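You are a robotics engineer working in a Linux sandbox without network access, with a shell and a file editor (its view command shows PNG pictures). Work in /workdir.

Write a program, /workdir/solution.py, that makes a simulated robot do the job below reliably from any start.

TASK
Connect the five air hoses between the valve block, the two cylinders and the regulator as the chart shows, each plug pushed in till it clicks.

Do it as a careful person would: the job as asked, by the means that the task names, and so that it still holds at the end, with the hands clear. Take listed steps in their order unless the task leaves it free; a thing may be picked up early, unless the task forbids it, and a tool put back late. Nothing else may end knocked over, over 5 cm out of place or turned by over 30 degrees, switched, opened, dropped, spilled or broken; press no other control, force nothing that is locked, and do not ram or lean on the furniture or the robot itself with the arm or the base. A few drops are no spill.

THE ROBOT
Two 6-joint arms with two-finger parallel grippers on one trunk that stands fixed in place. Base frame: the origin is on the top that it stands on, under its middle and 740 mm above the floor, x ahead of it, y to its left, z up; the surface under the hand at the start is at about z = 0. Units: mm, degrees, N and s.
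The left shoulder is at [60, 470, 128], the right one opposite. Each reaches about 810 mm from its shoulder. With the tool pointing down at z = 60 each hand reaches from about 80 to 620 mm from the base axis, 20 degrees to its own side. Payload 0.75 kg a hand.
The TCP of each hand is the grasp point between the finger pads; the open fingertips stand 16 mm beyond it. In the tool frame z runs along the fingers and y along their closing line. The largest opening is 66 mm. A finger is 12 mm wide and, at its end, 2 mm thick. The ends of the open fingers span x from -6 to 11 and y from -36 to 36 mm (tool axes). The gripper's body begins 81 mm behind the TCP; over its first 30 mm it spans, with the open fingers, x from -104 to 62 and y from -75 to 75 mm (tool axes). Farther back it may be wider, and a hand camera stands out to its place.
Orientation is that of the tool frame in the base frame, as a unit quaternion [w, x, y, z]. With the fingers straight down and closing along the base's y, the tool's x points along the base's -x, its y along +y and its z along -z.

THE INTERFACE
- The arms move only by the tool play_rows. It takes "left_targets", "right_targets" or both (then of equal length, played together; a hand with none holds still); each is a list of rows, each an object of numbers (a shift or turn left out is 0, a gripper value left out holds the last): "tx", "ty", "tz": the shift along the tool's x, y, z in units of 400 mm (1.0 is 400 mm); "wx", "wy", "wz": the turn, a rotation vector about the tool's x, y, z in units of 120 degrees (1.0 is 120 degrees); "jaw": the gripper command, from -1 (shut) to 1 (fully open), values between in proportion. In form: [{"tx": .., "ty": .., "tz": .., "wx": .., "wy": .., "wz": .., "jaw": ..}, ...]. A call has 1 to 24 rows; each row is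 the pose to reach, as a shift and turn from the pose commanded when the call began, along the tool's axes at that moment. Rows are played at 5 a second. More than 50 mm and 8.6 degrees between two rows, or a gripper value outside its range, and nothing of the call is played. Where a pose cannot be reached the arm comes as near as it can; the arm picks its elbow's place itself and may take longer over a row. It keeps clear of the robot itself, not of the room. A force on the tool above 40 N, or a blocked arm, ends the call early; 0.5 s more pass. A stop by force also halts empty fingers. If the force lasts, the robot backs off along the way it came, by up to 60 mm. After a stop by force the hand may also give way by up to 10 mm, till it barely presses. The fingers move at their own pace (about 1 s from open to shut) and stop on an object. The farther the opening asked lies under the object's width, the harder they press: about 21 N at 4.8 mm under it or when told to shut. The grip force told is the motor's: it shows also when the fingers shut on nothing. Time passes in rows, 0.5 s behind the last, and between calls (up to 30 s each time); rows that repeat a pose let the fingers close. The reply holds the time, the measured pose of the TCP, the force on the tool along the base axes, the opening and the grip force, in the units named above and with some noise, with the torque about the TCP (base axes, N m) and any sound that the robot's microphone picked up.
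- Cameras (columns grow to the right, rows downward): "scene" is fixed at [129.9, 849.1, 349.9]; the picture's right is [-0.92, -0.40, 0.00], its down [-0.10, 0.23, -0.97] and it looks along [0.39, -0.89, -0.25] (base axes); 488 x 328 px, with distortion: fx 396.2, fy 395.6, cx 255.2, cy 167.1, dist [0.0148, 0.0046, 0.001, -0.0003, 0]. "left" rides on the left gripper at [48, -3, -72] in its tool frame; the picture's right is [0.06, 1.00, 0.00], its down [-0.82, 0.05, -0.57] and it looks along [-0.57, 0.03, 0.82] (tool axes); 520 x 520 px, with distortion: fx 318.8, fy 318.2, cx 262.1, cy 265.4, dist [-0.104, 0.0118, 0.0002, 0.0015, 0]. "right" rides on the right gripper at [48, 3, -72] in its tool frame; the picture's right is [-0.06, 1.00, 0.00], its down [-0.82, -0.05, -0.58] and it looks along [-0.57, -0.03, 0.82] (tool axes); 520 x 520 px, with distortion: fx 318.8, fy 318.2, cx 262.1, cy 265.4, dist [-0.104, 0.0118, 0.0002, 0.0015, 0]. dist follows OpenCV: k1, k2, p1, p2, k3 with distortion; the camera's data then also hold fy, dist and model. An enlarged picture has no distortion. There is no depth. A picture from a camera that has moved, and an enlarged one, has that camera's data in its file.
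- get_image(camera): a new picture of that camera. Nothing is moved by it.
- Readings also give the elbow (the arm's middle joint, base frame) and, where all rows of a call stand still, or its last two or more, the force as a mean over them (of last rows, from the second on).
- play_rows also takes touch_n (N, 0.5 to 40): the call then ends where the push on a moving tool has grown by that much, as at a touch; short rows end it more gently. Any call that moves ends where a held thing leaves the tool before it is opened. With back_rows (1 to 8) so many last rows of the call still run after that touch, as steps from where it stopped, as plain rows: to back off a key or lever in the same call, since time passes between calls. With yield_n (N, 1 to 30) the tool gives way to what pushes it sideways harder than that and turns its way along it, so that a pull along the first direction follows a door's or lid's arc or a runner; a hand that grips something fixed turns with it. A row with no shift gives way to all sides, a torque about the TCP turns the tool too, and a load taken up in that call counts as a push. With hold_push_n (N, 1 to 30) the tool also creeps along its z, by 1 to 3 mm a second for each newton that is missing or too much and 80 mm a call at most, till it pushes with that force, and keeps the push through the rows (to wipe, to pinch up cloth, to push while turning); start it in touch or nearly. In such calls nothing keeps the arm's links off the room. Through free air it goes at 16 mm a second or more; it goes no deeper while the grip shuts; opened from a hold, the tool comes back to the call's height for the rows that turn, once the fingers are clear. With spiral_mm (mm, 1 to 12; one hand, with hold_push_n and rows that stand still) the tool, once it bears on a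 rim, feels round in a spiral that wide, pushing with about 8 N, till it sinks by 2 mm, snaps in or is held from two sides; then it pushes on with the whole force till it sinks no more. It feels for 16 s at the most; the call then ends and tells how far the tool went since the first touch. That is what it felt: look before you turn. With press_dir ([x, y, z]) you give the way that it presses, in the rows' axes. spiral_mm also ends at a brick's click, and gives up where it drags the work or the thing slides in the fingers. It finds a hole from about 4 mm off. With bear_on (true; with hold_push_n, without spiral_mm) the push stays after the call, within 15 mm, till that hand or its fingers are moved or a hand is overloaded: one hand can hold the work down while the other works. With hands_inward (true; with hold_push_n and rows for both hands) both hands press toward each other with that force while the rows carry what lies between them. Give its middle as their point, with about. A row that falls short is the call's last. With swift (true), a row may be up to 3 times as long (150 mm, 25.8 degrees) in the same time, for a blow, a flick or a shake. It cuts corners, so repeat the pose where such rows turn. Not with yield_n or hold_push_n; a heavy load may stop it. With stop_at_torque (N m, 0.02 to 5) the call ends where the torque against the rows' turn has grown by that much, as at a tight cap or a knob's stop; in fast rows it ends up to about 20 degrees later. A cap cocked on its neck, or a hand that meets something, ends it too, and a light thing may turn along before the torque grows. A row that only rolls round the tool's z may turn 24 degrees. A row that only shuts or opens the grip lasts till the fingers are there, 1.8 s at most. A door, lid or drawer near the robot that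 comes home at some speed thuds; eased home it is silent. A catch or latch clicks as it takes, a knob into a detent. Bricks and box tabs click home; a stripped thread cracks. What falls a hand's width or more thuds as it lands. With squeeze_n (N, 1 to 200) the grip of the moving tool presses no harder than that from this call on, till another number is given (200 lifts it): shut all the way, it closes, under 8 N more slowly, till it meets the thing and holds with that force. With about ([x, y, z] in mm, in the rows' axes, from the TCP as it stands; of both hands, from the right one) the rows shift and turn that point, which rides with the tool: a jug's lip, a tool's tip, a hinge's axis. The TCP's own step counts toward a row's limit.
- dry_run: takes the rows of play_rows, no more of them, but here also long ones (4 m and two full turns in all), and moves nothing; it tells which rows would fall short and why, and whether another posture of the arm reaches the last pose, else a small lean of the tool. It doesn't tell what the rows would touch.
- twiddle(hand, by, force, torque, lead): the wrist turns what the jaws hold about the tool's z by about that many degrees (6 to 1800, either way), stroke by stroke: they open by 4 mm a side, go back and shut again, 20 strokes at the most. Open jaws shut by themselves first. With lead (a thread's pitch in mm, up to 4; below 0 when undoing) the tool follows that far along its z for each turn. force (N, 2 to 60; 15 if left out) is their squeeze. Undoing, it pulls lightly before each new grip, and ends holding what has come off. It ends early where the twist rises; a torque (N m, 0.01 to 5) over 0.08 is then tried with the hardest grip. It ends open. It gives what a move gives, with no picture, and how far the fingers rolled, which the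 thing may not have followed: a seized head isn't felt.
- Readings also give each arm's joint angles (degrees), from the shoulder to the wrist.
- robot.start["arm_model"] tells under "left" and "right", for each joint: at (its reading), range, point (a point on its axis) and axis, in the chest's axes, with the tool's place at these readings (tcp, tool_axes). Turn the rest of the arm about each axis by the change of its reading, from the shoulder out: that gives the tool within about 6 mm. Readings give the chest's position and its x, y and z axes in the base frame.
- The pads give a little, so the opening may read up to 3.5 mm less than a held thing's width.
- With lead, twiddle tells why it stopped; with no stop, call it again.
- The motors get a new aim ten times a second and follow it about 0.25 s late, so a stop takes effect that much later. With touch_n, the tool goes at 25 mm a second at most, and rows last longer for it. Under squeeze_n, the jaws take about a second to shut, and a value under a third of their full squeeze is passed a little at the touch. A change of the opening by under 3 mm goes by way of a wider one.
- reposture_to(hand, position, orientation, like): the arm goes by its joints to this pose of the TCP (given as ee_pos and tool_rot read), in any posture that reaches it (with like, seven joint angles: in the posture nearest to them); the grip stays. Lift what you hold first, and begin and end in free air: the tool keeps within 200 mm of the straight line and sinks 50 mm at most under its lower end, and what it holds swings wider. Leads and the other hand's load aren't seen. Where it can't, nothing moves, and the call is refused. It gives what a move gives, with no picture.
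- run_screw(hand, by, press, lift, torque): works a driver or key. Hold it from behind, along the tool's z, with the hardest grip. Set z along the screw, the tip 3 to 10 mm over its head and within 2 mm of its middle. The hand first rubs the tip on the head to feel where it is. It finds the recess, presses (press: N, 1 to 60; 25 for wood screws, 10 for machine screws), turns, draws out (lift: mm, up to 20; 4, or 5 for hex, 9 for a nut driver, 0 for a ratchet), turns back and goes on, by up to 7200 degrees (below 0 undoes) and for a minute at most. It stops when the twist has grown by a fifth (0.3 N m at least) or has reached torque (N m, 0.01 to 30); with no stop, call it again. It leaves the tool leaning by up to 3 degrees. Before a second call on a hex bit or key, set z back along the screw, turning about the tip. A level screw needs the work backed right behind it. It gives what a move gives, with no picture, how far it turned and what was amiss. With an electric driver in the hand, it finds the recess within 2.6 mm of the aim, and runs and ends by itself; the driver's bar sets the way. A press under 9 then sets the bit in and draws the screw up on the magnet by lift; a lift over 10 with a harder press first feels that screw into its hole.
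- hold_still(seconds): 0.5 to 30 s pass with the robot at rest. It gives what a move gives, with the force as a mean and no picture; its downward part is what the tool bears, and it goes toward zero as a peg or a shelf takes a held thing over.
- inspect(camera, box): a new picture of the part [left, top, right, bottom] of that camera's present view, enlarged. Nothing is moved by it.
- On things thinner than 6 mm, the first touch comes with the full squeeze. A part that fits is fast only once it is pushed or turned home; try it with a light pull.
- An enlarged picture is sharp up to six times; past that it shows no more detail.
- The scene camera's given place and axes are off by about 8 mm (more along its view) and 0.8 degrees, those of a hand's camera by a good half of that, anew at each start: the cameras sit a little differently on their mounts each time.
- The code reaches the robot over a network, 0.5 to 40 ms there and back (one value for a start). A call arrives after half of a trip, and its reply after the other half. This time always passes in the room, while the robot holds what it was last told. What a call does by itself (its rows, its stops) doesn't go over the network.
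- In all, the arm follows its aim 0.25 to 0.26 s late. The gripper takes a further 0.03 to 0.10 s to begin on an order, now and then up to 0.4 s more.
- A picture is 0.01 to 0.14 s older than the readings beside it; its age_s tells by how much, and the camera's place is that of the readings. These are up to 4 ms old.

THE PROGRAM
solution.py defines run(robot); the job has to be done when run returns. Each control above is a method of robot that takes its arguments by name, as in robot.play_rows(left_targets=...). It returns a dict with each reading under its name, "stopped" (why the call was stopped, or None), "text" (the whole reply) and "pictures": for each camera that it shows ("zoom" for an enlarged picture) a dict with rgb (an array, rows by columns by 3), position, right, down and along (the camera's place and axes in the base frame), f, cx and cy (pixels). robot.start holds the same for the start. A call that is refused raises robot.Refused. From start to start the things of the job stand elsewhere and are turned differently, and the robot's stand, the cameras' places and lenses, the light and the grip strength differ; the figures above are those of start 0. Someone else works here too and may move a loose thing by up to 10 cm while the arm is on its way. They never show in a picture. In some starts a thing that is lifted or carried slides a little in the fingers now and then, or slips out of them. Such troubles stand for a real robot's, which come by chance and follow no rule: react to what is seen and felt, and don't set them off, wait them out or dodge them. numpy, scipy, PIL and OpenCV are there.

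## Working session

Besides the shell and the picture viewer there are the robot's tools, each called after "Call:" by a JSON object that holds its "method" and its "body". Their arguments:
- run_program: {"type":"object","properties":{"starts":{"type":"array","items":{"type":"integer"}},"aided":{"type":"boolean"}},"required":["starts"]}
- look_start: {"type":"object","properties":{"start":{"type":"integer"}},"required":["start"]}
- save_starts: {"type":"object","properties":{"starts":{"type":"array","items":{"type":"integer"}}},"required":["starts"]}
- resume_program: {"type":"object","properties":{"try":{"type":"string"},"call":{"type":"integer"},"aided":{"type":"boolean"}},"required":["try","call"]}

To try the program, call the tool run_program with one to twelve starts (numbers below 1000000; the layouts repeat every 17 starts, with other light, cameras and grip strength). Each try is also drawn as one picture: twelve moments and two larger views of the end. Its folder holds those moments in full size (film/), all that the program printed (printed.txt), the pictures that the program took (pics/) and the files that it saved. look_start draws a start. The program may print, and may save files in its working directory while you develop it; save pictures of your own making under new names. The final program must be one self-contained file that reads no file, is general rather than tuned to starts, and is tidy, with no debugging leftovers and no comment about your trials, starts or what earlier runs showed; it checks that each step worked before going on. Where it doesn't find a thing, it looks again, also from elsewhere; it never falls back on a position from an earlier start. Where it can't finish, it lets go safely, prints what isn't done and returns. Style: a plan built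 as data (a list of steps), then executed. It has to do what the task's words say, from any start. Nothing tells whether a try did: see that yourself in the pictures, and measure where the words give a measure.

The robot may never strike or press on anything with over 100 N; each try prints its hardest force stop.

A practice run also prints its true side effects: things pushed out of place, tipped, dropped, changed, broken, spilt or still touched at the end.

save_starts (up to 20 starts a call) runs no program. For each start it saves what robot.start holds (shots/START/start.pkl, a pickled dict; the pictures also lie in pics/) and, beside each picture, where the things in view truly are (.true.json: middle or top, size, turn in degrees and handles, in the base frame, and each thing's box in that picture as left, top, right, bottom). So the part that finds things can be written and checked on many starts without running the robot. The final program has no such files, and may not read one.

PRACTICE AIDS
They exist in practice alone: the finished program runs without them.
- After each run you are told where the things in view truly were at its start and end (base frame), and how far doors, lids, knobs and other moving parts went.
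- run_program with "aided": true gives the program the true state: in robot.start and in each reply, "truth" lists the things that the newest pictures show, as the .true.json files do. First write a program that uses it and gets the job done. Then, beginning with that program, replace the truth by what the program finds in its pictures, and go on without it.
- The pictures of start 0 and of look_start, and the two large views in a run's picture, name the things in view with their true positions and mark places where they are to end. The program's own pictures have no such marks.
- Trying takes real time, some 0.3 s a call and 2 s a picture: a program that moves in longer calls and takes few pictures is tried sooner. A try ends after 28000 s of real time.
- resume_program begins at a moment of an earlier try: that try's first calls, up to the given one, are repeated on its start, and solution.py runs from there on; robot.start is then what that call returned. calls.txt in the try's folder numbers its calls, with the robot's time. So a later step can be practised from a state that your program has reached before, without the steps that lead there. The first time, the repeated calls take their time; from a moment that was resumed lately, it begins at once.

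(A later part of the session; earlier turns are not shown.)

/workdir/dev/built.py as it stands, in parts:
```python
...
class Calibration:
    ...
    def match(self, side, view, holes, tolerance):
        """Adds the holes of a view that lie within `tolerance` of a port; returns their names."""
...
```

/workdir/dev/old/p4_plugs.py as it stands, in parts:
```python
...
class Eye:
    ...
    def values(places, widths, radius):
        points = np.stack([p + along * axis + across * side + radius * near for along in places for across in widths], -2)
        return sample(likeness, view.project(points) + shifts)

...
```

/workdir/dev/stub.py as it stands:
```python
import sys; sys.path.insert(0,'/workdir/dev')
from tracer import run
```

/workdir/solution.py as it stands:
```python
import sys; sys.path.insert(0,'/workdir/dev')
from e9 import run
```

Call:
{"method": "resume_program", "body": {"try": "024_start6817", "call": 529}}

```text
start 6817: the program ran to its end; ended at 675 s after 21 calls; force stops 0; side effects: none; picture: runs/027_start6817/film.png
truly, at the start (base frame, mm): red air hose middle [353.0, 368.0, 4.0]; red hose plug middle [485.0, 343.0, 9.0], turned -119.0 degrees; red hose plug middle [445.0, 270.0, 9.0], turned -119.0 degrees; yellow air hose middle [284.0, 37.0, 4.0]; yellow hose plug middle [373.0, 138.0, 9.0], turned -59.0 degrees; yellow hose plug middle [415.0, 66.0, 9.0], turned -59.0 degrees; green air hose middle [228.0, -108.0, 5.0]; green hose plug middle [355.0, -44.0, 8.0], turned -78.0 degrees; green hose plug middle [351.0, -122.0, 9.0], turned -74.0 degrees; black air hose middle [359.0, -4.0, 9.0]; black hose plug middle [484.0, 50.0, 8.0], turned -90.0 degrees; black hose plug middle [484.0, -34.0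, 9.0], turned -89.0 degrees; blue air hose middle [247.0, -199.0, 6.0]; blue hose plug middle [373.0, -187.0, 9.0], turned -106.0 degrees; blue hose plug middle [369.0, -264.0, 9.0], turned -101.0 degrees; hose chart middle [676.0, 109.0, 197.0], turned -94.0 degrees
truly, at the end (base frame, mm): red air hose middle [380.0, 206.0, 23.0]; red hose plug middle [496.0, 315.0, 45.0], turned -90.0 degrees; red hose plug middle [496.0, 95.0, 45.0], turned -90.0 degrees; yellow air hose middle [371.0, 186.0, 25.0]; yellow hose plug middle [496.0, 225.0, 45.0], turned -90.0 degrees; yellow hose plug middle [496.0, 145.0, 45.0], turned -90.0 degrees; green air hose middle [398.0, -117.0, 23.0]; green hose plug middle [496.0, 44.0, 45.0], turned -87.0 degrees; green hose plug middle [496.0, -269.0, 45.0], turned -92.0 degrees; black air hose middle [393.0, -132.0, 33.0]; black hose plug middle [496.0, -170.0, 45.0], turned -91.0 degrees; blue air hose middle [375.0, -276.0, 22.0]; blue hose plug middle [347.0, -381.0, 8.0], turned 25.0 degrees; blue hose plug middle [496.0, -354.0, 45.0], turned 88.0 degrees
width 4.7 [ 444.01 -320.35   25.64]
[-0.32 -0.37 -1.67]
[ 444. -320.   35.] [-4.  -2.4 -7.9] [0.7, 0.8, -4.8]
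[ 430. -320.   35.] [ 2.3 -5.  -3.2] [10.6, 3.7, -2.6]
[ 416. -321.   35.] [ 4.7 -4.6 -1.2] [12.8, 4.1, -2.3]
[ 416. -321.   50.] [ 1.2 -6.3 -5. ] [6.6, -0.4, -7.3]
[ 402. -321.   50.] [ 3.1 -4.4 -1.3] [12.2, 5.1, -2.1]
[ 387. -321.   50.] [ 4.2 -2.9 -0.2] [12.0, 5.0, -2.9]
[ 387. -321.   65.] [ 1.  -3.8 -3.8] [5.8, 0.6, -6.2]
[ 373. -321.   65.] [ 5.4 -3.9  0.2] [14.4, 5.3, -1.7]
[ 373. -321.   80.] [-4.1 -3.7 -6.3] [0.7, -0.5, -6.1]
[ 359. -321.   80.] [-1.6 -1.2 -3. ] [5.6, 5.6, -1.7]
[ 345. -321.   80.] [-0.2 -0.5 -2.5] [6.2, 6.6, -2.7]
[ 331. -321.   80.] [-0.9 -1.  -2.2] [6.1, 5.4, -1.3]
[ 331. -321.   23.] [-2.  -1.3 -2.9] [-0.3, 2.3, 3.0]
[ 313. -319.   47.] [-0.7 -0.9 -1.5] [5.2, 4.3, -3.8]
[ 285. -297.   95.] [-1.4 -3.6 -7.8] [-1.4, -2.6, -2.8]
```

```bash
cd /workdir; mkdir -p dev/old/v24; cp dev/p[1-6]_*.py dev/old/v24/; cp dev/stub.py solution.py; cd dev; python3 -c "import tracer; print('ok')"
```

```text
ok
```

Call:
{"method": "run_program", "body": {"starts": [8500,8517,8534,8551,8510,8507,8502,8513,8514,8505]}}

```text
start 8500: the program ran to its end; ended at 766 s after 625 calls; force stops 0; side effects: none; picture: runs/028_start8500/film.png
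truly, at the start (base frame, mm): red air hose middle [353.0, 368.0, 4.0]; red hose plug middle [485.0, 343.0, 9.0], turned -119.0 degrees; red hose plug middle [445.0, 270.0, 9.0], turned -119.0 degrees; yellow air hose middle [284.0, 37.0, 4.0]; yellow hose plug middle [373.0, 138.0, 9.0], turned -59.0 degrees; yellow hose plug middle [415.0, 66.0, 9.0], turned -59.0 degrees; green air hose middle [228.0, -108.0, 5.0]; green hose plug middle [355.0, -44.0, 8.0], turned -78.0 degrees; green hose plug middle [351.0, -122.0, 9.0], turned -74.0 degrees; black air hose middle [359.0, -4.0, 9.0]; black hose plug middle [484.0, 50.0, 8.0], turned -90.0 degrees; black hose plug middle [484.0, -34.0, 9.0], turned -89.0 degrees; blue air hose middle [247.0, -199.0, 6.0]; blue hose plug middle [373.0, -187.0, 9.0], turned -106.0 degrees; blue hose plug middle [369.0, -264.0, 9.0], turned -101.0 degrees; hose chart middle [676.0, 109.0, 197.0], turned -94.0 degrees
truly, at the end (base frame, mm): red air hose middle [380.0, 206.0, 24.0]; red hose plug middle [496.0, 315.0, 45.0], turned -89.0 degrees; red hose plug middle [496.0, 95.0, 45.0], turned -90.0 degrees; yellow air hose middle [371.0, 187.0, 25.0]; yellow hose plug middle [496.0, 225.0, 45.0], turned -90.0 degrees; yellow hose plug middle [496.0, 145.0, 45.0], turned -90.0 degrees; green air hose middle [397.0, -112.0, 27.0]; green hose plug middle [496.0, 44.0, 45.0], turned -88.0 degrees; green hose plug middle [496.0, -269.0, 45.0], turned -92.0 degrees; black air hose middle [393.0, -133.0, 26.0]; black hose plug middle [496.0, -6.0, 45.0], turned -88.0 degrees; black hose plug middle [496.0, -170.0, 45.0], turned -91.0 degrees; blue air hose middle [421.0, -186.0, 31.0]; blue hose plug middle [496.0, -55.0,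 45.0], turned 90.0 degrees; blue hose plug middle [496.0, -354.0, 45.0], turned 88.0 degrees
All five hoses are connected. | setbacks 0 tugs 3 line-ups 10 pops 0
calls 625 pics 123 time 765.7 cpu 97

start 8517: the program ran to its end; ended at 814 s after 639 calls; force stops 0; side effects: none; picture: runs/028_start8517/film.png
truly, at the start (base frame, mm): red air hose middle [353.0, 368.0, 4.0]; red hose plug middle [485.0, 343.0, 9.0], turned -119.0 degrees; red hose plug middle [445.0, 270.0, 9.0], turned -119.0 degrees; yellow air hose middle [284.0, 37.0, 4.0]; yellow hose plug middle [373.0, 138.0, 9.0], turned -59.0 degrees; yellow hose plug middle [415.0, 66.0, 9.0], turned -59.0 degrees; green air hose middle [228.0, -108.0, 5.0]; green hose plug middle [355.0, -44.0, 8.0], turned -78.0 degrees; green hose plug middle [351.0, -122.0, 9.0], turned -74.0 degrees; black air hose middle [359.0, -4.0, 9.0]; black hose plug middle [484.0, 50.0, 8.0], turned -90.0 degrees; black hose plug middle [484.0, -34.0, 9.0], turned -89.0 degrees; blue air hose middle [247.0, -199.0, 6.0]; blue hose plug middle [373.0, -187.0, 9.0], turned -106.0 degrees; blue hose plug middle [369.0, -264.0, 9.0], turned -101.0 degrees; hose chart middle [676.0, 109.0, 197.0], turned -94.0 degrees
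truly, at the end (base frame, mm): red air hose middle [380.0, 206.0, 23.0]; red hose plug middle [496.0, 315.0, 45.0], turned -90.0 degrees; red hose plug middle [496.0, 95.0, 45.0], turned -90.0 degrees; yellow air hose middle [371.0, 187.0, 25.0]; yellow hose plug middle [496.0, 225.0, 45.0], turned -90.0 degrees; yellow hose plug middle [496.0, 145.0, 45.0], turned -90.0 degrees; green air hose middle [397.0, -112.0, 27.0]; green hose plug middle [496.0, 44.0, 45.0], turned -88.0 degrees; green hose plug middle [496.0, -269.0, 45.0], turned -92.0 degrees; black air hose middle [393.0, -133.0, 27.0]; black hose plug middle [495.0, -6.0, 45.0], turned -88.0 degrees; black hose plug middle [496.0, -170.0, 45.0], turned -90.0 degrees; blue air hose middle [421.0, -185.0, 31.0]; blue hose plug middle [496.0, -55.0, 45.0], turned 91.0 degrees; blue hose plug middle [496.0, -354.0, 45.0], turned 88.0 degrees
All five hoses are connected. | setbacks 0 tugs 3 line-ups 10 pops 0
calls 639 pics 123 time 813.9 cpu 102

start 8534: the program ran to its end; ended at 1163 s after 940 calls; force stops 1, the hardest at 48 N; side effects: none; picture: runs/028_start8534/film.png
truly, at the start (base frame, mm): red air hose middle [353.0, 368.0, 4.0]; red hose plug middle [485.0, 343.0, 9.0], turned -119.0 degrees; red hose plug middle [445.0, 270.0, 9.0], turned -119.0 degrees; yellow air hose middle [284.0, 37.0, 4.0]; yellow hose plug middle [373.0, 138.0, 9.0], turned -59.0 degrees; yellow hose plug middle [415.0, 66.0, 9.0], turned -59.0 degrees; green air hose middle [228.0, -108.0, 5.0]; green hose plug middle [355.0, -44.0, 8.0], turned -78.0 degrees; green hose plug middle [351.0, -122.0, 9.0], turned -74.0 degrees; black air hose middle [359.0, -4.0, 9.0]; black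 hose plug middle [484.0, 50.0, 8.0], turned -90.0 degrees; black hose plug middle [484.0, -34.0, 9.0], turned -89.0 degrees; blue air hose middle [247.0, -199.0, 6.0]; blue hose plug middle [373.0, -187.0, 9.0], turned -106.0 degrees; blue hose plug middle [369.0, -264.0, 9.0], turned -101.0 degrees; hose chart middle [676.0, 109.0, 197.0], turned -94.0 degrees
truly, at the end (base frame, mm): red air hose middle [380.0, 205.0, 24.0]; red hose plug middle [496.0, 315.0, 45.0], turned -90.0 degrees; red hose plug middle [496.0, 95.0, 45.0], turned -90.0 degrees; yellow air hose middle [371.0, 187.0, 25.0]; yellow hose plug middle [496.0, 225.0, 45.0], turned -90.0 degrees; yellow hose plug middle [496.0, 145.0, 45.0], turned -90.0 degrees; green air hose middle [394.0, -115.0, 35.0]; green hose plug middle [496.0, 44.0, 45.0], turned -86.0 degrees; green hose plug middle [496.0, -269.0, 45.0], turned -92.0 degrees; black air hose middle [377.0, -103.0, 22.0]; black hose plug middle [496.0, -6.0, 44.0], turned -88.0 degrees; black hose plug middle [496.0, -170.0, 44.0], turned -90.0 degrees; blue air hose middle [403.0, -196.0, 28.0]; blue hose plug middle [496.0, -56.0, 45.0], turned -88.0 degrees; blue hose plug middle [496.0, -354.0, 45.0], turned -92.0 degrees
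All five hoses are connected. | setbacks 2 tugs 8 line-ups 10 pops 0
calls 940 pics 186 time 1163.0 cpu 133

start 8551: the program ran to its end; ended at 769 s after 604 calls; force stops 0; side effects: none; picture: runs/028_start8551/film.png
truly, at the start (base frame, mm): red air hose middle [353.0, 368.0, 4.0]; red hose plug middle [485.0, 343.0, 9.0], turned -119.0 degrees; red hose plug middle [445.0, 270.0, 9.0], turned -119.0 degrees; yellow air hose middle [284.0, 37.0, 4.0]; yellow hose plug middle [373.0, 138.0, 9.0], turned -59.0 degrees; yellow hose plug middle [415.0, 66.0, 9.0], turned -59.0 degrees; green air hose middle [228.0, -108.0, 5.0]; green hose plug middle [355.0, -44.0, 8.0], turned -78.0 degrees; green hose plug middle [351.0, -122.0, 9.0], turned -74.0 degrees; black air hose middle [359.0, -4.0, 9.0]; black hose plug middle [484.0, 50.0, 8.0], turned -90.0 degrees; black hose plug middle [484.0, -34.0, 9.0], turned -89.0 degrees; blue air hose middle [247.0, -199.0, 6.0]; blue hose plug middle [373.0, -187.0, 9.0], turned -106.0 degrees; blue hose plug middle [369.0, -264.0, 9.0], turned -101.0 degrees; hose chart middle [676.0, 109.0, 197.0], turned -94.0 degrees
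truly, at the end (base frame, mm): red air hose middle [380.0, 206.0, 24.0]; red hose plug middle [496.0, 315.0, 45.0], turned -90.0 degrees; red hose plug middle [496.0, 95.0, 45.0], turned -90.0 degrees; yellow air hose middle [371.0, 186.0, 25.0]; yellow hose plug middle [496.0, 225.0, 45.0], turned -90.0 degrees; yellow hose plug middle [496.0, 145.0, 45.0], turned -90.0 degrees; green air hose middle [397.0, -112.0, 27.0]; green hose plug middle [496.0, 44.0, 45.0], turned -88.0 degrees; green hose plug middle [496.0, -269.0, 45.0], turned -92.0 degrees; black air hose middle [393.0, -133.0, 27.0]; black hose plug middle [496.0, -6.0, 45.0], turned -88.0 degrees; black hose plug middle [496.0, -170.0, 45.0], turned -90.0 degrees; blue air hose middle [421.0, -186.0, 31.0]; blue hose plug middle [496.0, -55.0, 45.0], turned 90.0 degrees; blue hose plug middle [496.0, -354.0, 45.0], turned 88.0 degrees
All five hoses are connected. | setbacks 0 tugs 3 line-ups 10 pops 0
calls 604 pics 123 time 768.6 cpu 104

start 8510: the program ran to its end; ended at 845 s after 689 calls; force stops 0; side effects: none; picture: runs/028_start8510/film.png
truly, at the start (base frame, mm): red air hose middle [289.0, 151.0, 4.0]; red hose plug middle [419.0, 188.0, 9.0], turned -92.0 degrees; red hose plug middle [415.0, 105.0, 9.0], turned -92.0 degrees; yellow air hose middle [222.0, -8.0, 6.0]; yellow hose plug middle [337.0, 61.0, 9.0], turned -76.0 degrees; yellow hose plug middle [354.0, -15.0, 9.0], turned -76.0 degrees; green air hose middle [196.0, -222.0, 4.0]; green hose plug middle [330.0, -224.0, 9.0], turned -109.0 degrees; green hose plug middle [302.0, -303.0, 9.0], turned -109.0 degrees; black air hose middle [204.0, -68.0, 5.0]; black hose plug middle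 [335.0, -76.0, 9.0], turned -111.0 degrees; black hose plug middle [313.0, -145.0, 9.0], turned -108.0 degrees; blue air hose middle [292.0, -355.0, 4.0]; blue hose plug middle [426.0, -327.0, 9.0], turned -101.0 degrees; blue hose plug middle [411.0, -409.0, 9.0], turned -101.0 degrees
truly, at the end (base frame, mm): red air hose middle [330.0, 105.0, 23.0]; red hose plug middle [446.0, 215.0, 45.0], turned -90.0 degrees; red hose plug middle [446.0, -5.0, 45.0], turned -90.0 degrees; yellow air hose middle [321.0, 88.0, 25.0]; yellow hose plug middle [446.0, 125.0, 45.0], turned -90.0 degrees; yellow hose plug middle [446.0, 45.0, 45.0], turned -90.0 degrees; green air hose middle [347.0, -211.0, 29.0]; green hose plug middle [446.0, -55.0, 45.0], turned -89.0 degrees; green hose plug middle [446.0, -369.0, 45.0], turned -93.0 degrees; black air hose middle [325.0, -176.0, 21.0]; black hose plug middle [446.0, -105.0, 44.0], turned -91.0 degrees; black hose plug middle [446.0, -270.0, 45.0], turned -91.0 degrees; blue air hose middle [345.0, -308.0, 26.0]; blue hose plug middle [446.0, -155.0, 45.0], turned -90.0 degrees; blue hose plug middle [446.0, -455.0, 45.0], turned -90.0 degrees
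All five hoses are connected. | setbacks 0 tugs 5 line-ups 10 pops 0
calls 689 pics 134 time 845.5 cpu 99

start 8507: the program ran to its end; ended at 875 s after 710 calls; force stops 0; side effects: none; picture: runs/028_start8507/film.png
truly, at the start (base frame, mm): red air hose middle [304.0, 160.0, 4.0]; red hose plug middle [428.0, 209.0, 9.0], turned -88.0 degrees; red hose plug middle [433.0, 126.0, 9.0], turned -87.0 degrees; yellow air hose middle [333.0, 214.0, 5.0]; yellow hose plug middle [464.0, 252.0, 8.0], turned -92.0 degrees; yellow hose plug middle [457.0, 168.0, 9.0], turned -92.0 degrees; green air hose middle [237.0, -158.0, 6.0]; green hose plug middle [363.0, -97.0, 9.0], turned -80.0 degrees; green hose plug middle [365.0, -200.0, 9.0], turned -89.0 degrees; black air hose middle [343.0, -85.0, 4.0]; black hose plug middle [460.0, -14.0, 9.0], turned -76.0 degrees; black hose plug middle [473.0, -97.0, 9.0], turned -75.0 degrees; blue air hose middle [278.0, -344.0, 4.0]; blue hose plug middle [383.0, -261.0, 9.0], turned -70.0 degrees; hose chart middle [698.0, 13.0, 197.0], turned -87.0 degrees
truly, at the end (base frame, mm): red air hose middle [379.0, 206.0, 29.0]; red hose plug middle [496.0, 315.0, 45.0], turned -90.0 degrees; red hose plug middle [496.0, 95.0, 45.0], turned -90.0 degrees; yellow air hose middle [371.0, 186.0, 23.0]; yellow hose plug middle [496.0, 225.0, 45.0], turned -90.0 degrees; yellow hose plug middle [496.0, 145.0, 45.0], turned -90.0 degrees; green air hose middle [396.0, -112.0, 31.0]; green hose plug middle [496.0, 44.0, 45.0], turned -88.0 degrees; green hose plug middle [496.0, -269.0, 45.0], turned -92.0 degrees; black air hose middle [375.0, -87.0, 23.0]; black hose plug middle [496.0, -5.0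, 45.0], turned -90.0 degrees; black hose plug middle [496.0, -170.0, 45.0], turned -90.0 degrees; blue air hose middle [392.0, -206.0, 32.0]; blue hose plug middle [496.0, -56.0, 45.0], turned -88.0 degrees; blue hose plug middle [496.0, -355.0, 45.0], turned -90.0 degrees
All five hoses are connected. | setbacks 0 tugs 6 line-ups 10 pops 0
calls 710 pics 140 time 875.2 cpu 107

start 8502: the program ran to its end; ended at 863 s after 698 calls; force stops 0; side effects: none; picture: runs/028_start8502/film.png
truly, at the start (base frame, mm): red air hose middle [332.0, 227.0, 4.0]; red hose plug middle [464.0, 250.0, 9.0], turned -98.0 degrees; red hose plug middle [452.0, 167.0, 9.0], turned -98.0 degrees; yellow air hose middle [253.0, -31.0, 4.0]; yellow hose plug middle [382.0, 8.0, 9.0], turned -91.0 degrees; yellow hose plug middle [380.0, -79.0, 9.0], turned -91.0 degrees; green air hose middle [316.0, -255.0, 4.0]; green hose plug middle [429.0, -182.0, 9.0], turned -76.0 degrees; green hose plug middle [450.0, -264.0, 9.0], turned -76.0 degrees; black air hose middle [342.0, -108.0, 5.0]; black hose plug middle [458.0, -48.0, 8.0], turned -81.0 degrees; black hose plug middle [478.0, -132.0, 8.0], turned -85.0 degrees; blue air hose middle [314.0, -429.0, 4.0]; blue hose plug middle [425.0, -353.0, 9.0], turned -74.0 degrees; blue hose plug middle [448.0, -434.0, 9.0], turned -74.0 degrees; hose chart middle [692.0, 43.0, 197.0], turned -97.0 degrees
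truly, at the end (base frame, mm): red air hose middle [380.0, 155.0, 23.0]; red hose plug middle [496.0, 265.0, 45.0], turned -90.0 degrees; red hose plug middle [496.0, 45.0, 45.0], turned -90.0 degrees; yellow air hose middle [371.0, 136.0, 24.0]; yellow hose plug middle [496.0, 175.0, 45.0], turned -90.0 degrees; yellow hose plug middle [496.0, 95.0, 45.0], turned -90.0 degrees; green air hose middle [399.0, -162.0, 28.0]; green hose plug middle [496.0, -5.0, 45.0], turned -89.0 degrees; green hose plug middle [496.0, -320.0, 44.0], turned -91.0 degrees; black air hose middle [374.0, -138.0, 22.0]; black hose plug middle [496.0, -55.0, 45.0], turned -90.0 degrees; black hose plug middle [496.0, -220.0, 45.0], turned -90.0 degrees; blue air hose middle [393.0, -257.0, 31.0]; blue hose plug middle [496.0, -105.0, 45.0], turned -89.0 degrees; blue hose plug middle [496.0, -405.0, 45.0], turned -90.0 degrees
All five hoses are connected. | setbacks 1 tugs 4 line-ups 10 pops 0
calls 698 pics 140 time 862.7 cpu 108

start 8513: the program ran to its end; ended at 1159 s after 932 calls; force stops 0; side effects: none; picture: runs/028_start8513/film.png
truly, at the start (base frame, mm): red air hose middle [252.0, 208.0, 4.0]; red hose plug middle [386.0, 197.0, 9.0], turned -113.0 degrees; red hose plug middle [353.0, 120.0, 9.0], turned -113.0 degrees; yellow air hose middle [204.0, -76.0, 6.0]; yellow hose plug middle [327.0, -25.0, 9.0], turned -86.0 degrees; yellow hose plug middle [335.0, -112.0, 8.0], turned -88.0 degrees; green air hose middle [112.0, -208.0, 6.0]; green hose plug middle [234.0, -136.0, 8.0], turned -78.0 degrees; green hose plug middle [241.0, -242.0, 9.0], turned -83.0 degrees; black air hose middle [290.0, -24.0, 4.0]; black hose plug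 middle [421.0, 6.0, 9.0], turned -96.0 degrees; black hose plug middle [413.0, -78.0, 9.0], turned -95.0 degrees; blue air hose middle [171.0, -294.0, 6.0]; blue hose plug middle [293.0, -258.0, 9.0], turned -92.0 degrees; blue hose plug middle [304.0, -331.0, 9.0], turned -90.0 degrees
truly, at the end (base frame, mm): red air hose middle [330.0, 106.0, 23.0]; red hose plug middle [446.0, 215.0, 45.0], turned -90.0 degrees; red hose plug middle [446.0, -5.0, 45.0], turned -91.0 degrees; yellow air hose middle [321.0, 86.0, 25.0]; yellow hose plug middle [446.0, 125.0, 45.0], turned -90.0 degrees; yellow hose plug middle [446.0, 45.0, 45.0], turned -90.0 degrees; green air hose middle [347.0, -214.0, 34.0]; green hose plug middle [446.0, -56.0, 45.0], turned -88.0 degrees; green hose plug middle [446.0, -370.0, 45.0], turned -91.0 degrees; black air hose middle [325.0, -189.0, 22.0]; black hose plug middle [446.0, -105.0, 45.0], turned -90.0 degrees; black hose plug middle [446.0, -270.0, 45.0], turned -90.0 degrees; blue air hose middle [344.0, -300.0, 30.0]; blue hose plug middle [446.0, -156.0, 45.0], turned -88.0 degrees; blue hose plug middle [446.0, -454.0, 45.0], turned -93.0 degrees
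All five hoses are connected. | setbacks 2 tugs 4 line-ups 14 pops 1
calls 932 pics 199 time 1158.7 cpu 131

start 8514: the program ran to its end; ended at 1038 s after 782 calls; force stops 0; side effects: none; picture: runs/028_start8514/film.png
truly, at the start (base frame, mm): red air hose middle [250.0, 304.0, 4.0]; red hose plug middle [382.0, 282.0, 9.0], turned -118.0 degrees; red hose plug middle [344.0, 208.0, 9.0], turned -118.0 degrees; yellow air hose middle [191.0, -78.0, 6.0]; yellow hose plug middle [306.0, -28.0, 9.0], turned -85.0 degrees; yellow hose plug middle [323.0, -73.0, 9.0], turned -73.0 degrees; green air hose middle [274.0, -160.0, 8.0]; green hose plug middle [409.0, -163.0, 9.0], turned -113.0 degrees; green hose plug middle [376.0, -240.0, 9.0], turned -113.0 degrees; black air hose middle [284.0, -24.0, 4.0]; black hose plug middle [389.0, 54.0, 9.0], turned -74.0 degrees; black hose plug middle [421.0, -24.0, 9.0], turned -73.0 degrees; blue air hose middle [121.0, -224.0, 4.0]; blue hose plug middle [253.0, -199.0, 9.0], turned -97.0 degrees; blue hose plug middle [242.0, -282.0, 9.0], turned -97.0 degrees; hose chart middle [634.0, 9.0, 197.0], turned -87.0 degrees
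truly, at the end (base frame, mm): red air hose middle [330.0, 157.0, 23.0]; red hose plug middle [446.0, 265.0, 45.0], turned -90.0 degrees; red hose plug middle [446.0, 45.0, 45.0], turned -91.0 degrees; yellow air hose middle [321.0, 136.0, 26.0]; yellow hose plug middle [446.0, 175.0, 45.0], turned -90.0 degrees; yellow hose plug middle [446.0, 95.0, 45.0], turned -90.0 degrees; green air hose middle [350.0, -163.0, 29.0]; green hose plug middle [446.0, -5.0, 44.0], turned -89.0 degrees; green hose plug middle [446.0, -320.0, 45.0], turned -91.0 degrees; black air hose middle [324.0, -138.0, 24.0]; black hose plug middle [446.0, -55.0, 45.0], turned -90.0 degrees; black hose plug middle [446.0, -220.0, 45.0], turned -90.0 degrees; blue air hose middle [343.0, -255.0, 33.0]; blue hose plug middle [446.0, -105.0, 45.0], turned -90.0 degrees; blue hose plug middle [446.0, -405.0, 45.0], turned -91.0 degrees
All five hoses are connected. | setbacks 3 tugs 4 line-ups 10 pops 0
calls 782 pics 162 time 1037.5 cpu 157

start 8505: the program ran to its end; ended at 815 s after 670 calls; force stops 0; side effects: none; picture: runs/028_start8505/film.png
truly, at the start (base frame, mm): red air hose middle [306.0, 317.0, 4.0]; red hose plug middle [440.0, 324.0, 9.0], turned -105.0 degrees; red hose plug middle [418.0, 243.0, 9.0], turned -105.0 degrees; yellow air hose middle [311.0, 195.0, 4.0]; yellow hose plug middle [440.0, 159.0, 9.0], turned -124.0 degrees; yellow hose plug middle [393.0, 89.0, 9.0], turned -124.0 degrees; green air hose middle [234.0, -108.0, 4.0]; green hose plug middle [368.0, -119.0, 9.0], turned -113.0 degrees; green hose plug middle [335.0, -196.0, 9.0], turned -113.0 degrees; black air hose middle [355.0, -156.0, 8.0]; black hose plug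 middle [446.0, -60.0, 9.0], turned -60.0 degrees; black hose plug middle [487.0, -134.0, 9.0], turned -60.0 degrees; blue air hose middle [316.0, -308.0, 4.0]; blue hose plug middle [445.0, -272.0, 9.0], turned -93.0 degrees; blue hose plug middle [441.0, -356.0, 9.0], turned -93.0 degrees; hose chart middle [698.0, 64.0, 197.0], turned -89.0 degrees
truly, at the end (base frame, mm): red air hose middle [379.0, 204.0, 26.0]; red hose plug middle [496.0, 315.0, 45.0], turned -89.0 degrees; red hose plug middle [496.0, 95.0, 45.0], turned -90.0 degrees; yellow air hose middle [372.0, 192.0, 24.0]; yellow hose plug middle [496.0, 225.0, 45.0], turned -90.0 degrees; yellow hose plug middle [496.0, 145.0, 45.0], turned -90.0 degrees; green air hose middle [397.0, -111.0, 29.0]; green hose plug middle [496.0, 44.0, 45.0], turned -88.0 degrees; green hose plug middle [496.0, -269.0, 45.0], turned -92.0 degrees; black air hose middle [375.0, -85.0, 23.0]; black hose plug middle [496.0, -5.0, 45.0], turned -90.0 degrees; black hose plug middle [496.0, -170.0, 45.0], turned -90.0 degrees; blue air hose middle [392.0, -204.0, 30.0]; blue hose plug middle [496.0, -55.0, 45.0], turned -90.0 degrees; blue hose plug middle [496.0, -354.0, 45.0], turned -92.0 degrees
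All five hoses are connected. | setbacks 1 tugs 4 line-ups 10 pops 0
calls 670 pics 131 time 815.1 cpu 99
```

```bash
cd /workdir; dev/tr.sh 028_start8534 028_start8513 028_start8514 028_start8502 028_start8505 028_start8507 | grep -v "^calib\|seated\|^cross" | sed 's/\[[0-9]*\]travel[lr] [-0-9,]*\/[0-9.]*//g; s/\[[0-9]*\]NOTE[^[]*//g' | grep -v "~ OK *$" | cut -c1-190; python3 - <<'E'
import re,glob
for f in sorted(glob.glob('/workdir/runs/028*/trace.txt')):
    out=[];last=-9
    for l in open(f):
        m=re.match(r'\s+\[(\d+)\]drag (\d+)/(\d+) rise (\d+) lag ([-\d.]+)',l)
        if m:
            if int(m[1])!=last+1: out.append([m[1],[],0])
            last=int(m[1]); out[-1][1].append(float(m[5])); out[-1][2]=m[4]
    print(f.split('/')[3][-4:],' '.join(f"[{n}]{max(v):.0f}"+(f"^{r}" if r!='0' else '') for n,v,r in out))
E
```

```text
== 028_start8534
plan P1 4 F1 2 F2 1 OUT P2 3 IN 12.0
[233] yel 373,136,7 30,0 >F2 L hose36 c0.0 p30 w4.9 [253] laid down 301,101
1l OUTr [411] gre 375,-117,8 65,1 >P2 R ferrule22 c0.3 p25 w8.1 [437]NONE STOP stopped in row 2 (right hand): the force on the tool passed its limit at 48 N (the reading !stopped in row 2 (r
[451] gre 390,-217,8 42,1 >P2 R hose36 c2.5 p20 w4.6 [477] laid down 298,-240
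[486] gre 314,-211,8 64,1 >P2 R s c0.2 p26 ~ !the plug sits too askew in the fingers for port P2 [506] laid down 293,-257
[583] gre 242,-137,8 91,1 followed >3 R hose36 c0.0 p31 w4.9 [608] laid down 243,-262
3r [664] blu 476,-328,14 -50,-25 >IN R hose48 c0.2 p19 w4.1 [688] laid down 381,-294
[717] blu 483,-289,13 -16,-25 followed >IN R hose72 c6.0 p30 w4.7 [744] laid down 359,-291
[755] blu 480,-263,13 30,-22 >IN R hose48 c0.0 p20 w4.2 [779] laid down 381,-225
[788] blu 453,-256,14 8,-23 >IN R hose60 c0.0 p20 w4.7 [815] laid down 309,-354
[824] blu 410,-350,7 -27,0 >IN R s c0.4 p30 ~ RIM3.6 31:13.9 OK 
The black plug is not home in port P1.  
plan IN 12.0 
All five hoses are connected.
== 028_start8513
plan F1 2 F2 1 P1 4 OUT P2 3 IN 12.0
F1l [108] red 377,98,7 -27,0 >2 L s c0.0 p25 RIM1.7 OK 
F2l [222] yel 321,-104,8 -50,1 >1 L   OK
[277] bla 418,-77,7 -24,-1 >P1 R  RIM1.1 OK
[337] bla 392,-59,8 36,-1 >4 R s c0.8 p30 RIM1.4 OK
[505] gre 232,-213,9 79,1 >3 R hose36 c0.0 p30 w4.5 [527] laid down 251,-310
[590] blu 432,-426,12 -49,-24 >IN R hose48 c0.1 p23 w4.2 [614] laid down 337,-392
[643] blu 430,-375,30 -14,0 UNSURE followed >IN R hose84 c2.0 p30 w5.1 !the hose is caught on something
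[694] blu 444,-377,15 -13,-30 followed >IN R hose84 c3.0 p35 w4.7 [709]POP [719] laid down 288,-351
The green plug has come out of port P2.
plan P2 3 IN 12.0
[820] gre 327,-254,12 -30,-17 >P2 R s c0.6 p20 w17.7 !the fingers did not close on the green sleeve alone
[844] gre 327,-256,11 -29,-15 >P2 R hose84 c0.2 p30 w3.3 [868] laid down 226,-181
All five hoses are connected.
== 028_start8514
plan P2 3 F1 2 F2 1 P1 4 OUT IN 12.0
P2r 3r F1l 2l [237] yel 313,-36,9 4,-3 >F2 L  OK follow failed
1l [359] bla 443,-37,7 -12,0 >P1 L hose72 c0.1 p30 w4.3 [382] laid down 291,13
[399] bla 393,-58,7 -27,0 >P1 L hose48 c0.0 p35 w4.9 [420] laid down 291,-12
[436] bla 376,-75,8 -36,0 >P1 R s c3.4 p30 !something keeps the fingers from the black plug
[461] bla 386,-75,8 -34,1 >P1 R s c2.0 p30 OK
[506] bla 415,-8,9 37,-1 >4 R hose36 c1.9 p30 !something keeps the fingers from the black plug
[541] bla 415,-4,6 39,0 >4 R ferrule22 c3.5 p30 !something keeps the fingers from the black plug
[571] bla 415,-9,8 40,-1 >4 R hose108 c0.3 p30 w4.5 [593] laid down 272,-50
OUTr [692] blu 327,-239,9 51,1 >IN R hose36 c0.0 p26 w4.9 [715] laid down 242,-292
All five hoses are connected.
== 028_start8502
plan P1 4 P2 3 F1 2 F2 1 OUT IN 12.0
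2l F2l [397] yel 375,-75,8 -52,-0 followed >1 L hose36 c0.0 p30 w5.0 [420] laid down 327,15
1l OUTr [513] blu 459,-318,7 8,1 >IN R hose36 c0.0 p26 w5.0 [535] laid down 382,-340
[544] blu 444,-292,8 25,0 >IN R hose36 c0.0 p20 w4.7 [568] laid down 352,-331
[577] blu 418,-272,8 37,0 >IN R s c4.2 p26 !something keeps the fingers from the blue plug
[607] blu 421,-269,8 38,0 >IN R hose36 c0.0 p26 w5.0 [630] laid down 308,-291
INr All five hoses are connected.
== 028_start8505
plan P1 4 P2 3 F1 2 F2 1 OUT IN 12.0
P1r 4r P2r [200] gre 389,-103,9 45,-1 >3 R ferrule22 c0.2 p25 w7.5 [222] laid down 332,-101
3r F1l 2l F2l 1l OUTr [496] blu 461,-263,8 9,0 >IN R hose36 c0.0 p26 w5.0 [516] laid down 394,-301
[525] blu 459,-268,7 14,-0 >IN R hose36 c0.0 p26 w5.4 [547] laid down 359,-277
[556] blu 415,-230,8 38,-0 >IN R s c4.3 p20 !something keeps the fingers from the blue plug
[582] blu 417,-229,9 36,-0 >IN R hose36 c0.0 p20 w4.5 [606] laid down 310,-217
All five hoses are connected.
== 028_start8507
plan P2 3 P1 4 F2 1 F1 2 OUT IN 12.0
P2r [110] gre 361,-83,9 52,-3 >3 R ferrule22 c0.1 p25 w7.8 [131] laid down 302,-100
P1r [229] bla 455,-10,8 23,-0 >4 R hose36 c0.0 p30 w5.2 [249] laid down 382,-42
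F1l [441] red 492,115,8 -28,0 >2 L hose120 c0.7 p26 w4.7 [463] laid down 353,200
[472] red 472,173,8 -13,0 >2 L hose36 c0.0 p25 w5.1 [494] laid down 372,182
[545] blu 415,-335,8 22,-0 >OUT R ferrule22 c0.1 p20 w7.7 [566] laid down 353,-360
OUTr [623] blu 414,-223,8 35,0 >IN R hose36 c0.0 p25 w5.0 [644] laid down 343,-261
All five hoses are connected.
8500 [221]2 [383]0 [542]5^30
8502 [411]1 [528]3 [557]4^30 [620]3
8505 [214]0 [509]2 [538]2 [596]3
8507 [123]2 [242]3 [456]3 [485]2 [559]3 [636]5^15
8510 [165]1 [194]1 [400]2 [484]2 [571]3
8513 [518]2 [605]3 [656]23^45 [707]9^30 [858]5^30
8514 [372]2 [412]0 [584]2 [706]3
8517 [222]2 [381]1 [550]5^30
8534 [246]0 [424]7^45 [468]2 [501]-1 [598]2 [679]3 [734]5^15 [769]3 [802]4^15
8551 [207]3 [362]1 [524]5^30
```

```bash
cd /workdir; grep -A42 "^#\[411\]" runs/028_start8534/trace.txt | cut -c1-200 | tail -36; python3 - <<'E'
import pickle,numpy as np
for run,a,b in (('028_start8534',421,440),):
    for n,kw,extra,r in pickle.load(open(f'/workdir/runs/{run}/events.pkl','rb')):
        if a<=n<=b: print(' ',n,len(list(kw.values())[0]),r['right_ee_pos'],r['right_joint angles'],[e[:260] for e in extra][:1] if n in(424,430,436) else len(extra))
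E
grep -A32 "^#\[643\]" runs/028_start8513/trace.txt | grep drag | cut -c1-150;  grep -A32 "^#\[694\]" runs/028_start8513/trace.txt | grep "drag\|heard" | cut -c1-150
```

```text
  [421] before shut err [0.4, 0.1, 0.9] [-0.1, 0.0, -0.1] F [-5.4, -6.1, 1.6] w 22.1 z 20.7
  [422] shut err [1.5, 1.1, 0.7] [0.2, -0.3, -0.1] F [-4.2, -4.6, 2.9] w 8.1 32.2
  [424]drag 1/7 rise 0 lag 2.6 err [1.4, 2.6, 0.4] [0.3, -0.4, 0.3] F [7.3, 6.9, -3.4] w 7.9
  [425]drag 2/7 rise 0 lag 2.5 err [2.3, 2.5, 1.5] [0.2, -0.2, 0.4] F [7.8, 6.5, -3.2] w 7.9
  [426]drag 3/7 rise 0 lag 2.4 err [3.2, 2.4, 4.0] [0.5, -0.5, 0.2] F [8.0, 7.7, -2.6] w 7.9
  [427]drag 4/7 rise 0 lag 4.3 err [3.3, 4.2, 4.4] [0.8, -0.9, 0.6] F [7.9, 7.3, -4.3] w 7.9
  [428]drag 4/7 rise 15 lag 1.6 err [0.3, 1.6, 1.4] [0.4, -0.3, 0.5] F [1.8, 1.7, -6.7] w 7.9
  [429]drag 5/7 rise 15 lag 4.0 err [3.3, 4.0, 4.7] [0.7, -1.0, 0.7] F [8.7, 8.3, -2.2] w 7.9
  [430]drag 5/7 rise 30 lag 1.8 err [1.2, 1.8, 2.2] [0.2, -0.5, 0.6] F [2.2, 2.5, -7.3] w 7.9
  [431]drag 6/7 rise 30 lag 5.2 err [3.2, 5.2, 6.4] [0.7, -1.2, 0.7] F [11.5, 10.3, -2.6] w 7.8
  [432]drag 6/7 rise 45 lag 3.5 err [-0.0, 3.5, 2.0] [0.5, -0.3, 1.0] F [3.9, 4.0, -7.4] w 8.0
  [433]drag 7/7 rise 45 lag 7.3 err [2.9, 7.2, 6.4] [1.2, -1.1, 1.3] F [12.8, 11.5, -4.2] w 7.9
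      [437] heard None stopped stopped in row 2 (right hand): the force on the tool passed its limit at 48 N (the readings are from after the stop); the commanded pose is now the measured one
Setback with the green hose: stopped in row 2 (right hand): the force on the tool passed its limit at 48 N (the readings are from after the stop); the commanded pose is now the measured one
  [442]travelr -1,3,1/0.8
+ [443]RESET -1,1,-2
  [444] view green [389.1, -216.7, 8.5] [42.0, 0.1] 0.86 | green [297.3, -133.2, 8.3] [59.2, -0.1] 0.70
  [445]travelr -3,-2,-2/0.8
  [447] view green [389.6, -216.6, 8.5] [41.5, 0.1] 0.86 | green [297.7, -132.8, 8.3] [59.3, -0.1] 0.74
  [451] view green [389.4, -216.8, 8.6] [41.7, 0.1] 0.91 | green [297.6, -133.0, 8.4] [59.1, -0.1] 0.83
#[451] gre 390,-217,8 42,1
  crowd [(0, np.float32(1.1)), (22, np.float32(2.8)), (36, np.float32(2.5)), (48, np.float32(4.2)), (60, np.float32(6.6)), (72, np.float32(7.9)), (84, np.float32(9.0))] hose z 8,7,7,7,6,6
+ >P2 R hose36 c2.5 p20
  [452]travelr -2,-1,-5/1.1
  aimed shift [0.0, 0.0, 0.0]
    [459] crept [-1.3, -2.3, -4.3] [-2.8, -1.9, -3.5] [-2.2, -0.3, -1.7] [-1.4, -0.6, -0.6] bias [-0.0, -0.4, -0.6, -0.0, -0.2, -0.1]
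    [465] crept [-0.8, -0.6, -1.1] [-0.3, 0.5, 0.1] [1.5, 1.1, 0.9] [0.8, 0.5, 0.8] [0.3, 0.0, -0.4] bias [-0.2, -0.5, -0.5, 0.4, -0.0, -0.4]
  [465] before shut err [0.3, 0.0, -0.4] [-0.1, -0.1, 0.2] F [-1.3, -0.8, 1.7] w 17.6 z 19.4
  [466] shut err [-0.4, -0.8, -1.2] [-0.2, 0.4, 0.1] F [-2.7, -1.2, 2.9] w 4.6 32.6
  [468]drag 1/5 rise 0 lag 2.1 err [2.1, 0.8, 1.0] [0.2, -0.2, 0.1] F [7.1, 4.9, -3.1] w 4.6
  [469]drag 2/5 rise 0 lag 2.2 err [2.2, 1.2, 1.5] [0.4, -0.2, 0.2] F [6.9, 4.8, -3.8] w 4.6
  [470]drag 3/5 rise 0 lag 2.1 err [2.2, 0.9, 1.6] [0.3, -0.2, -0.1] F [7.0, 5.3, -5.1] w 4.6
  [471]drag 4/5 rise 0 lag 2.1 err [2.1, 1.4, 2.5] [0.3, 0.0, 0.0] F [7.3, 6.3, -4.1] w 4.6
  [472]drag 5/5 rise 0 lag 2.1 err [2.2, 0.8, 2.2] [0.4, -0.3, 0.0] F [6.5, 6.6, -4.4] w 4.6
+ [477] laid down 298,-240
  [478]travelr -2,-2,-6/0.9
  421 2 [363.7, -130.6, 22.3] [45.0, 16.7, 0.0, 114.3, 17.8, 24.7, -36.3] 1
  422 2 [364.8, -129.6, 22.2] [45.0, 16.9, 0.0, 114.2, 18.0, 24.2, -36.5] 1
  423 2 [361.9, -131.0, 34.0] [45.0, 15.1, 0.0, 113.8, 17.0, 27.0, -35.7] 1
  424 2 [364.7, -143.4, 37.4] [44.6, 13.1, 0.0, 116.4, 13.1, 24.5, -27.6] ["right joints allow a turn about the tool's z of: [200.0, -150.0]"]
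  425 2 [365.6, -158.7, 38.8] [43.9, 11.3, 0.0, 118.9, 9.0, 23.3, -19.3] 1
  426 2 [366.3, -174.0, 41.6] [43.2, 9.2, 0.0, 121.5, 4.7, 22.0, -10.7] 1
  427 2 [366.2, -187.2, 42.4] [42.8, 7.6, 0.0, 123.9, -0.5, 20.6, -1.5] 1
  428 2 [363.5, -190.2, 54.3] [42.8, 5.6, 0.0, 123.4, -0.4, 23.9, -1.5] 1
  429 2 [366.3, -202.9, 57.9] [42.2, 3.9, 0.0, 125.0, -5.6, 23.3, 7.7] 1
  430 2 [364.6, -205.4, 70.3] [42.2, 2.1, 0.0, 124.3, -5.4, 26.5, 7.5] ["right joints allow a turn about the tool's z of: [170.0, -180.0]"]
  431 2 [366.4, -217.3, 74.8] [41.7, 0.4, 0.0, 125.7, -9.9, 26.5, 16.1] 1
  432 2 [363.6, -219.5, 85.3] [41.6, -1.2, 0.0, 124.9, -8.3, 29.7, 14.3] 1
  433 2 [366.4, -231.1, 89.9] [41.0, -2.7, 0.0, 126.0, -12.2, 29.7, 22.1] 1
  434 7 [366.4, -227.1, 33.9] [41.2, 5.0, 0.0, 130.0, -18.3, 18.0, 28.8] 1
  435 2 [366.1, -222.5, 35.6] [41.7, 5.0, 0.0, 129.8, -18.3, 17.6, 28.4] 1
  436 3 [356.8, -226.9, 66.6] [42.4, -1.2, 0.0, 130.2, -15.5, 22.6, 25.7] ["right joints allow a turn about the tool's z of: [150.0, -200.0]"]
  437 2 [344.9, -233.1, 103.9] [43.2, -8.4, 0.0, 130.2, -13.3, 28.8, 23.4] 3
  438 2 [345.7, -231.4, 104.7] [43.2, -8.4, 0.0, 130.1, -13.2, 28.3, 23.3] 2
  439 3 [332.5, -238.6, 130.6] [44.1, -13.6, 0.0, 129.7, -12.0, 34.2, 22.0] 2
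  440 1 [333.6, -239.4, 132.0] [44.1, -13.8, 0.0, 129.7, -12.7, 34.2, 23.1] 2
  [656]drag 1/4 rise 0 lag 10.0 err [5.9, -8.4, 2.1] [-0.7, -0.7, -0.6] F [10.1, 2.1, -2.4] w 5.1
  [657]drag 1/4 rise 15 lag 9.9 err [4.3, -8.9, -0.4] [-0.8, -0.2, -0.5] F [6.1, -3.7, -6.4] w 5.1
  [658]drag 1/4 rise 30 lag 9.7 err [4.8, -8.5, -2.3] [-0.9, -0.1, -0.4] F [6.6, -2.9, -8.1] w 5.0
  [659]drag 1/4 rise 45 lag 11.6 err [5.3, -10.3, -2.7] [-1.3, -0.1, -0.5] F [9.4, -3.1, -12.9] w 5.1
  [660]drag 2/4 rise 45 lag 23.4 err [11.9, -20.3, -1.9] [-1.5, -0.2, -2.4] F [18.4, -0.9, -8.0] w 5.0
  [661]drag 2/4 rise 45 lag 3.2 err [1.6, -2.8, 0.0] [-0.3, -0.0, -0.1] F [0.4, 0.2, 4.5] w 5.0
  [707]drag 1/6 rise 0 lag 9.3 err [9.5, -4.0, 6.0] [-0.1, -0.9, -0.2] F [15.6, 3.3, -1.6] w 4.9
  [708]drag 1/6 rise 15 lag 7.2 err [7.3, -4.0, 2.5] [-0.2, -0.7, 0.2] F [12.0, -1.1, -9.5] w 4.9
      [709] heard pop stopped None
  [709]drag 1/6 rise 30 lag -1.0 err [-1.0, -0.0, -0.4] [0.0, 0.1, -0.0] F [1.7, 1.1, -6.8] w 4.9
  [710]drag 2/6 rise 30 lag 0.4 err [0.3, 1.0, 1.0] [0.4, -0.0, 0.0] F [5.4, 6.4, -2.9] w 4.9
  [711]drag 3/6 rise 30 lag 0.8 err [0.7, 1.2, -0.3] [0.2, -0.2, -0.3] F [5.8, 4.9, -1.6] w 4.9
  [712]drag 4/6 rise 30 lag -0.2 err [-0.2, 0.4, 0.5] [0.5, -0.5, -0.5] F [4.9, 5.5, -2.0] w 4.9
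  [713]drag 5/6 rise 30 lag 0.1 err [0.1, 0.0, 1.2] [0.5, -0.5, -0.3] F [5.7, 6.5, -1.3] w 4.9
  [714]drag 6/6 rise 30 lag -1.9 err [-1.9, -0.4, -1.7] [0.1, 0.1, -0.3] F [-3.0, -2.4, 0.4] w 4.9
```

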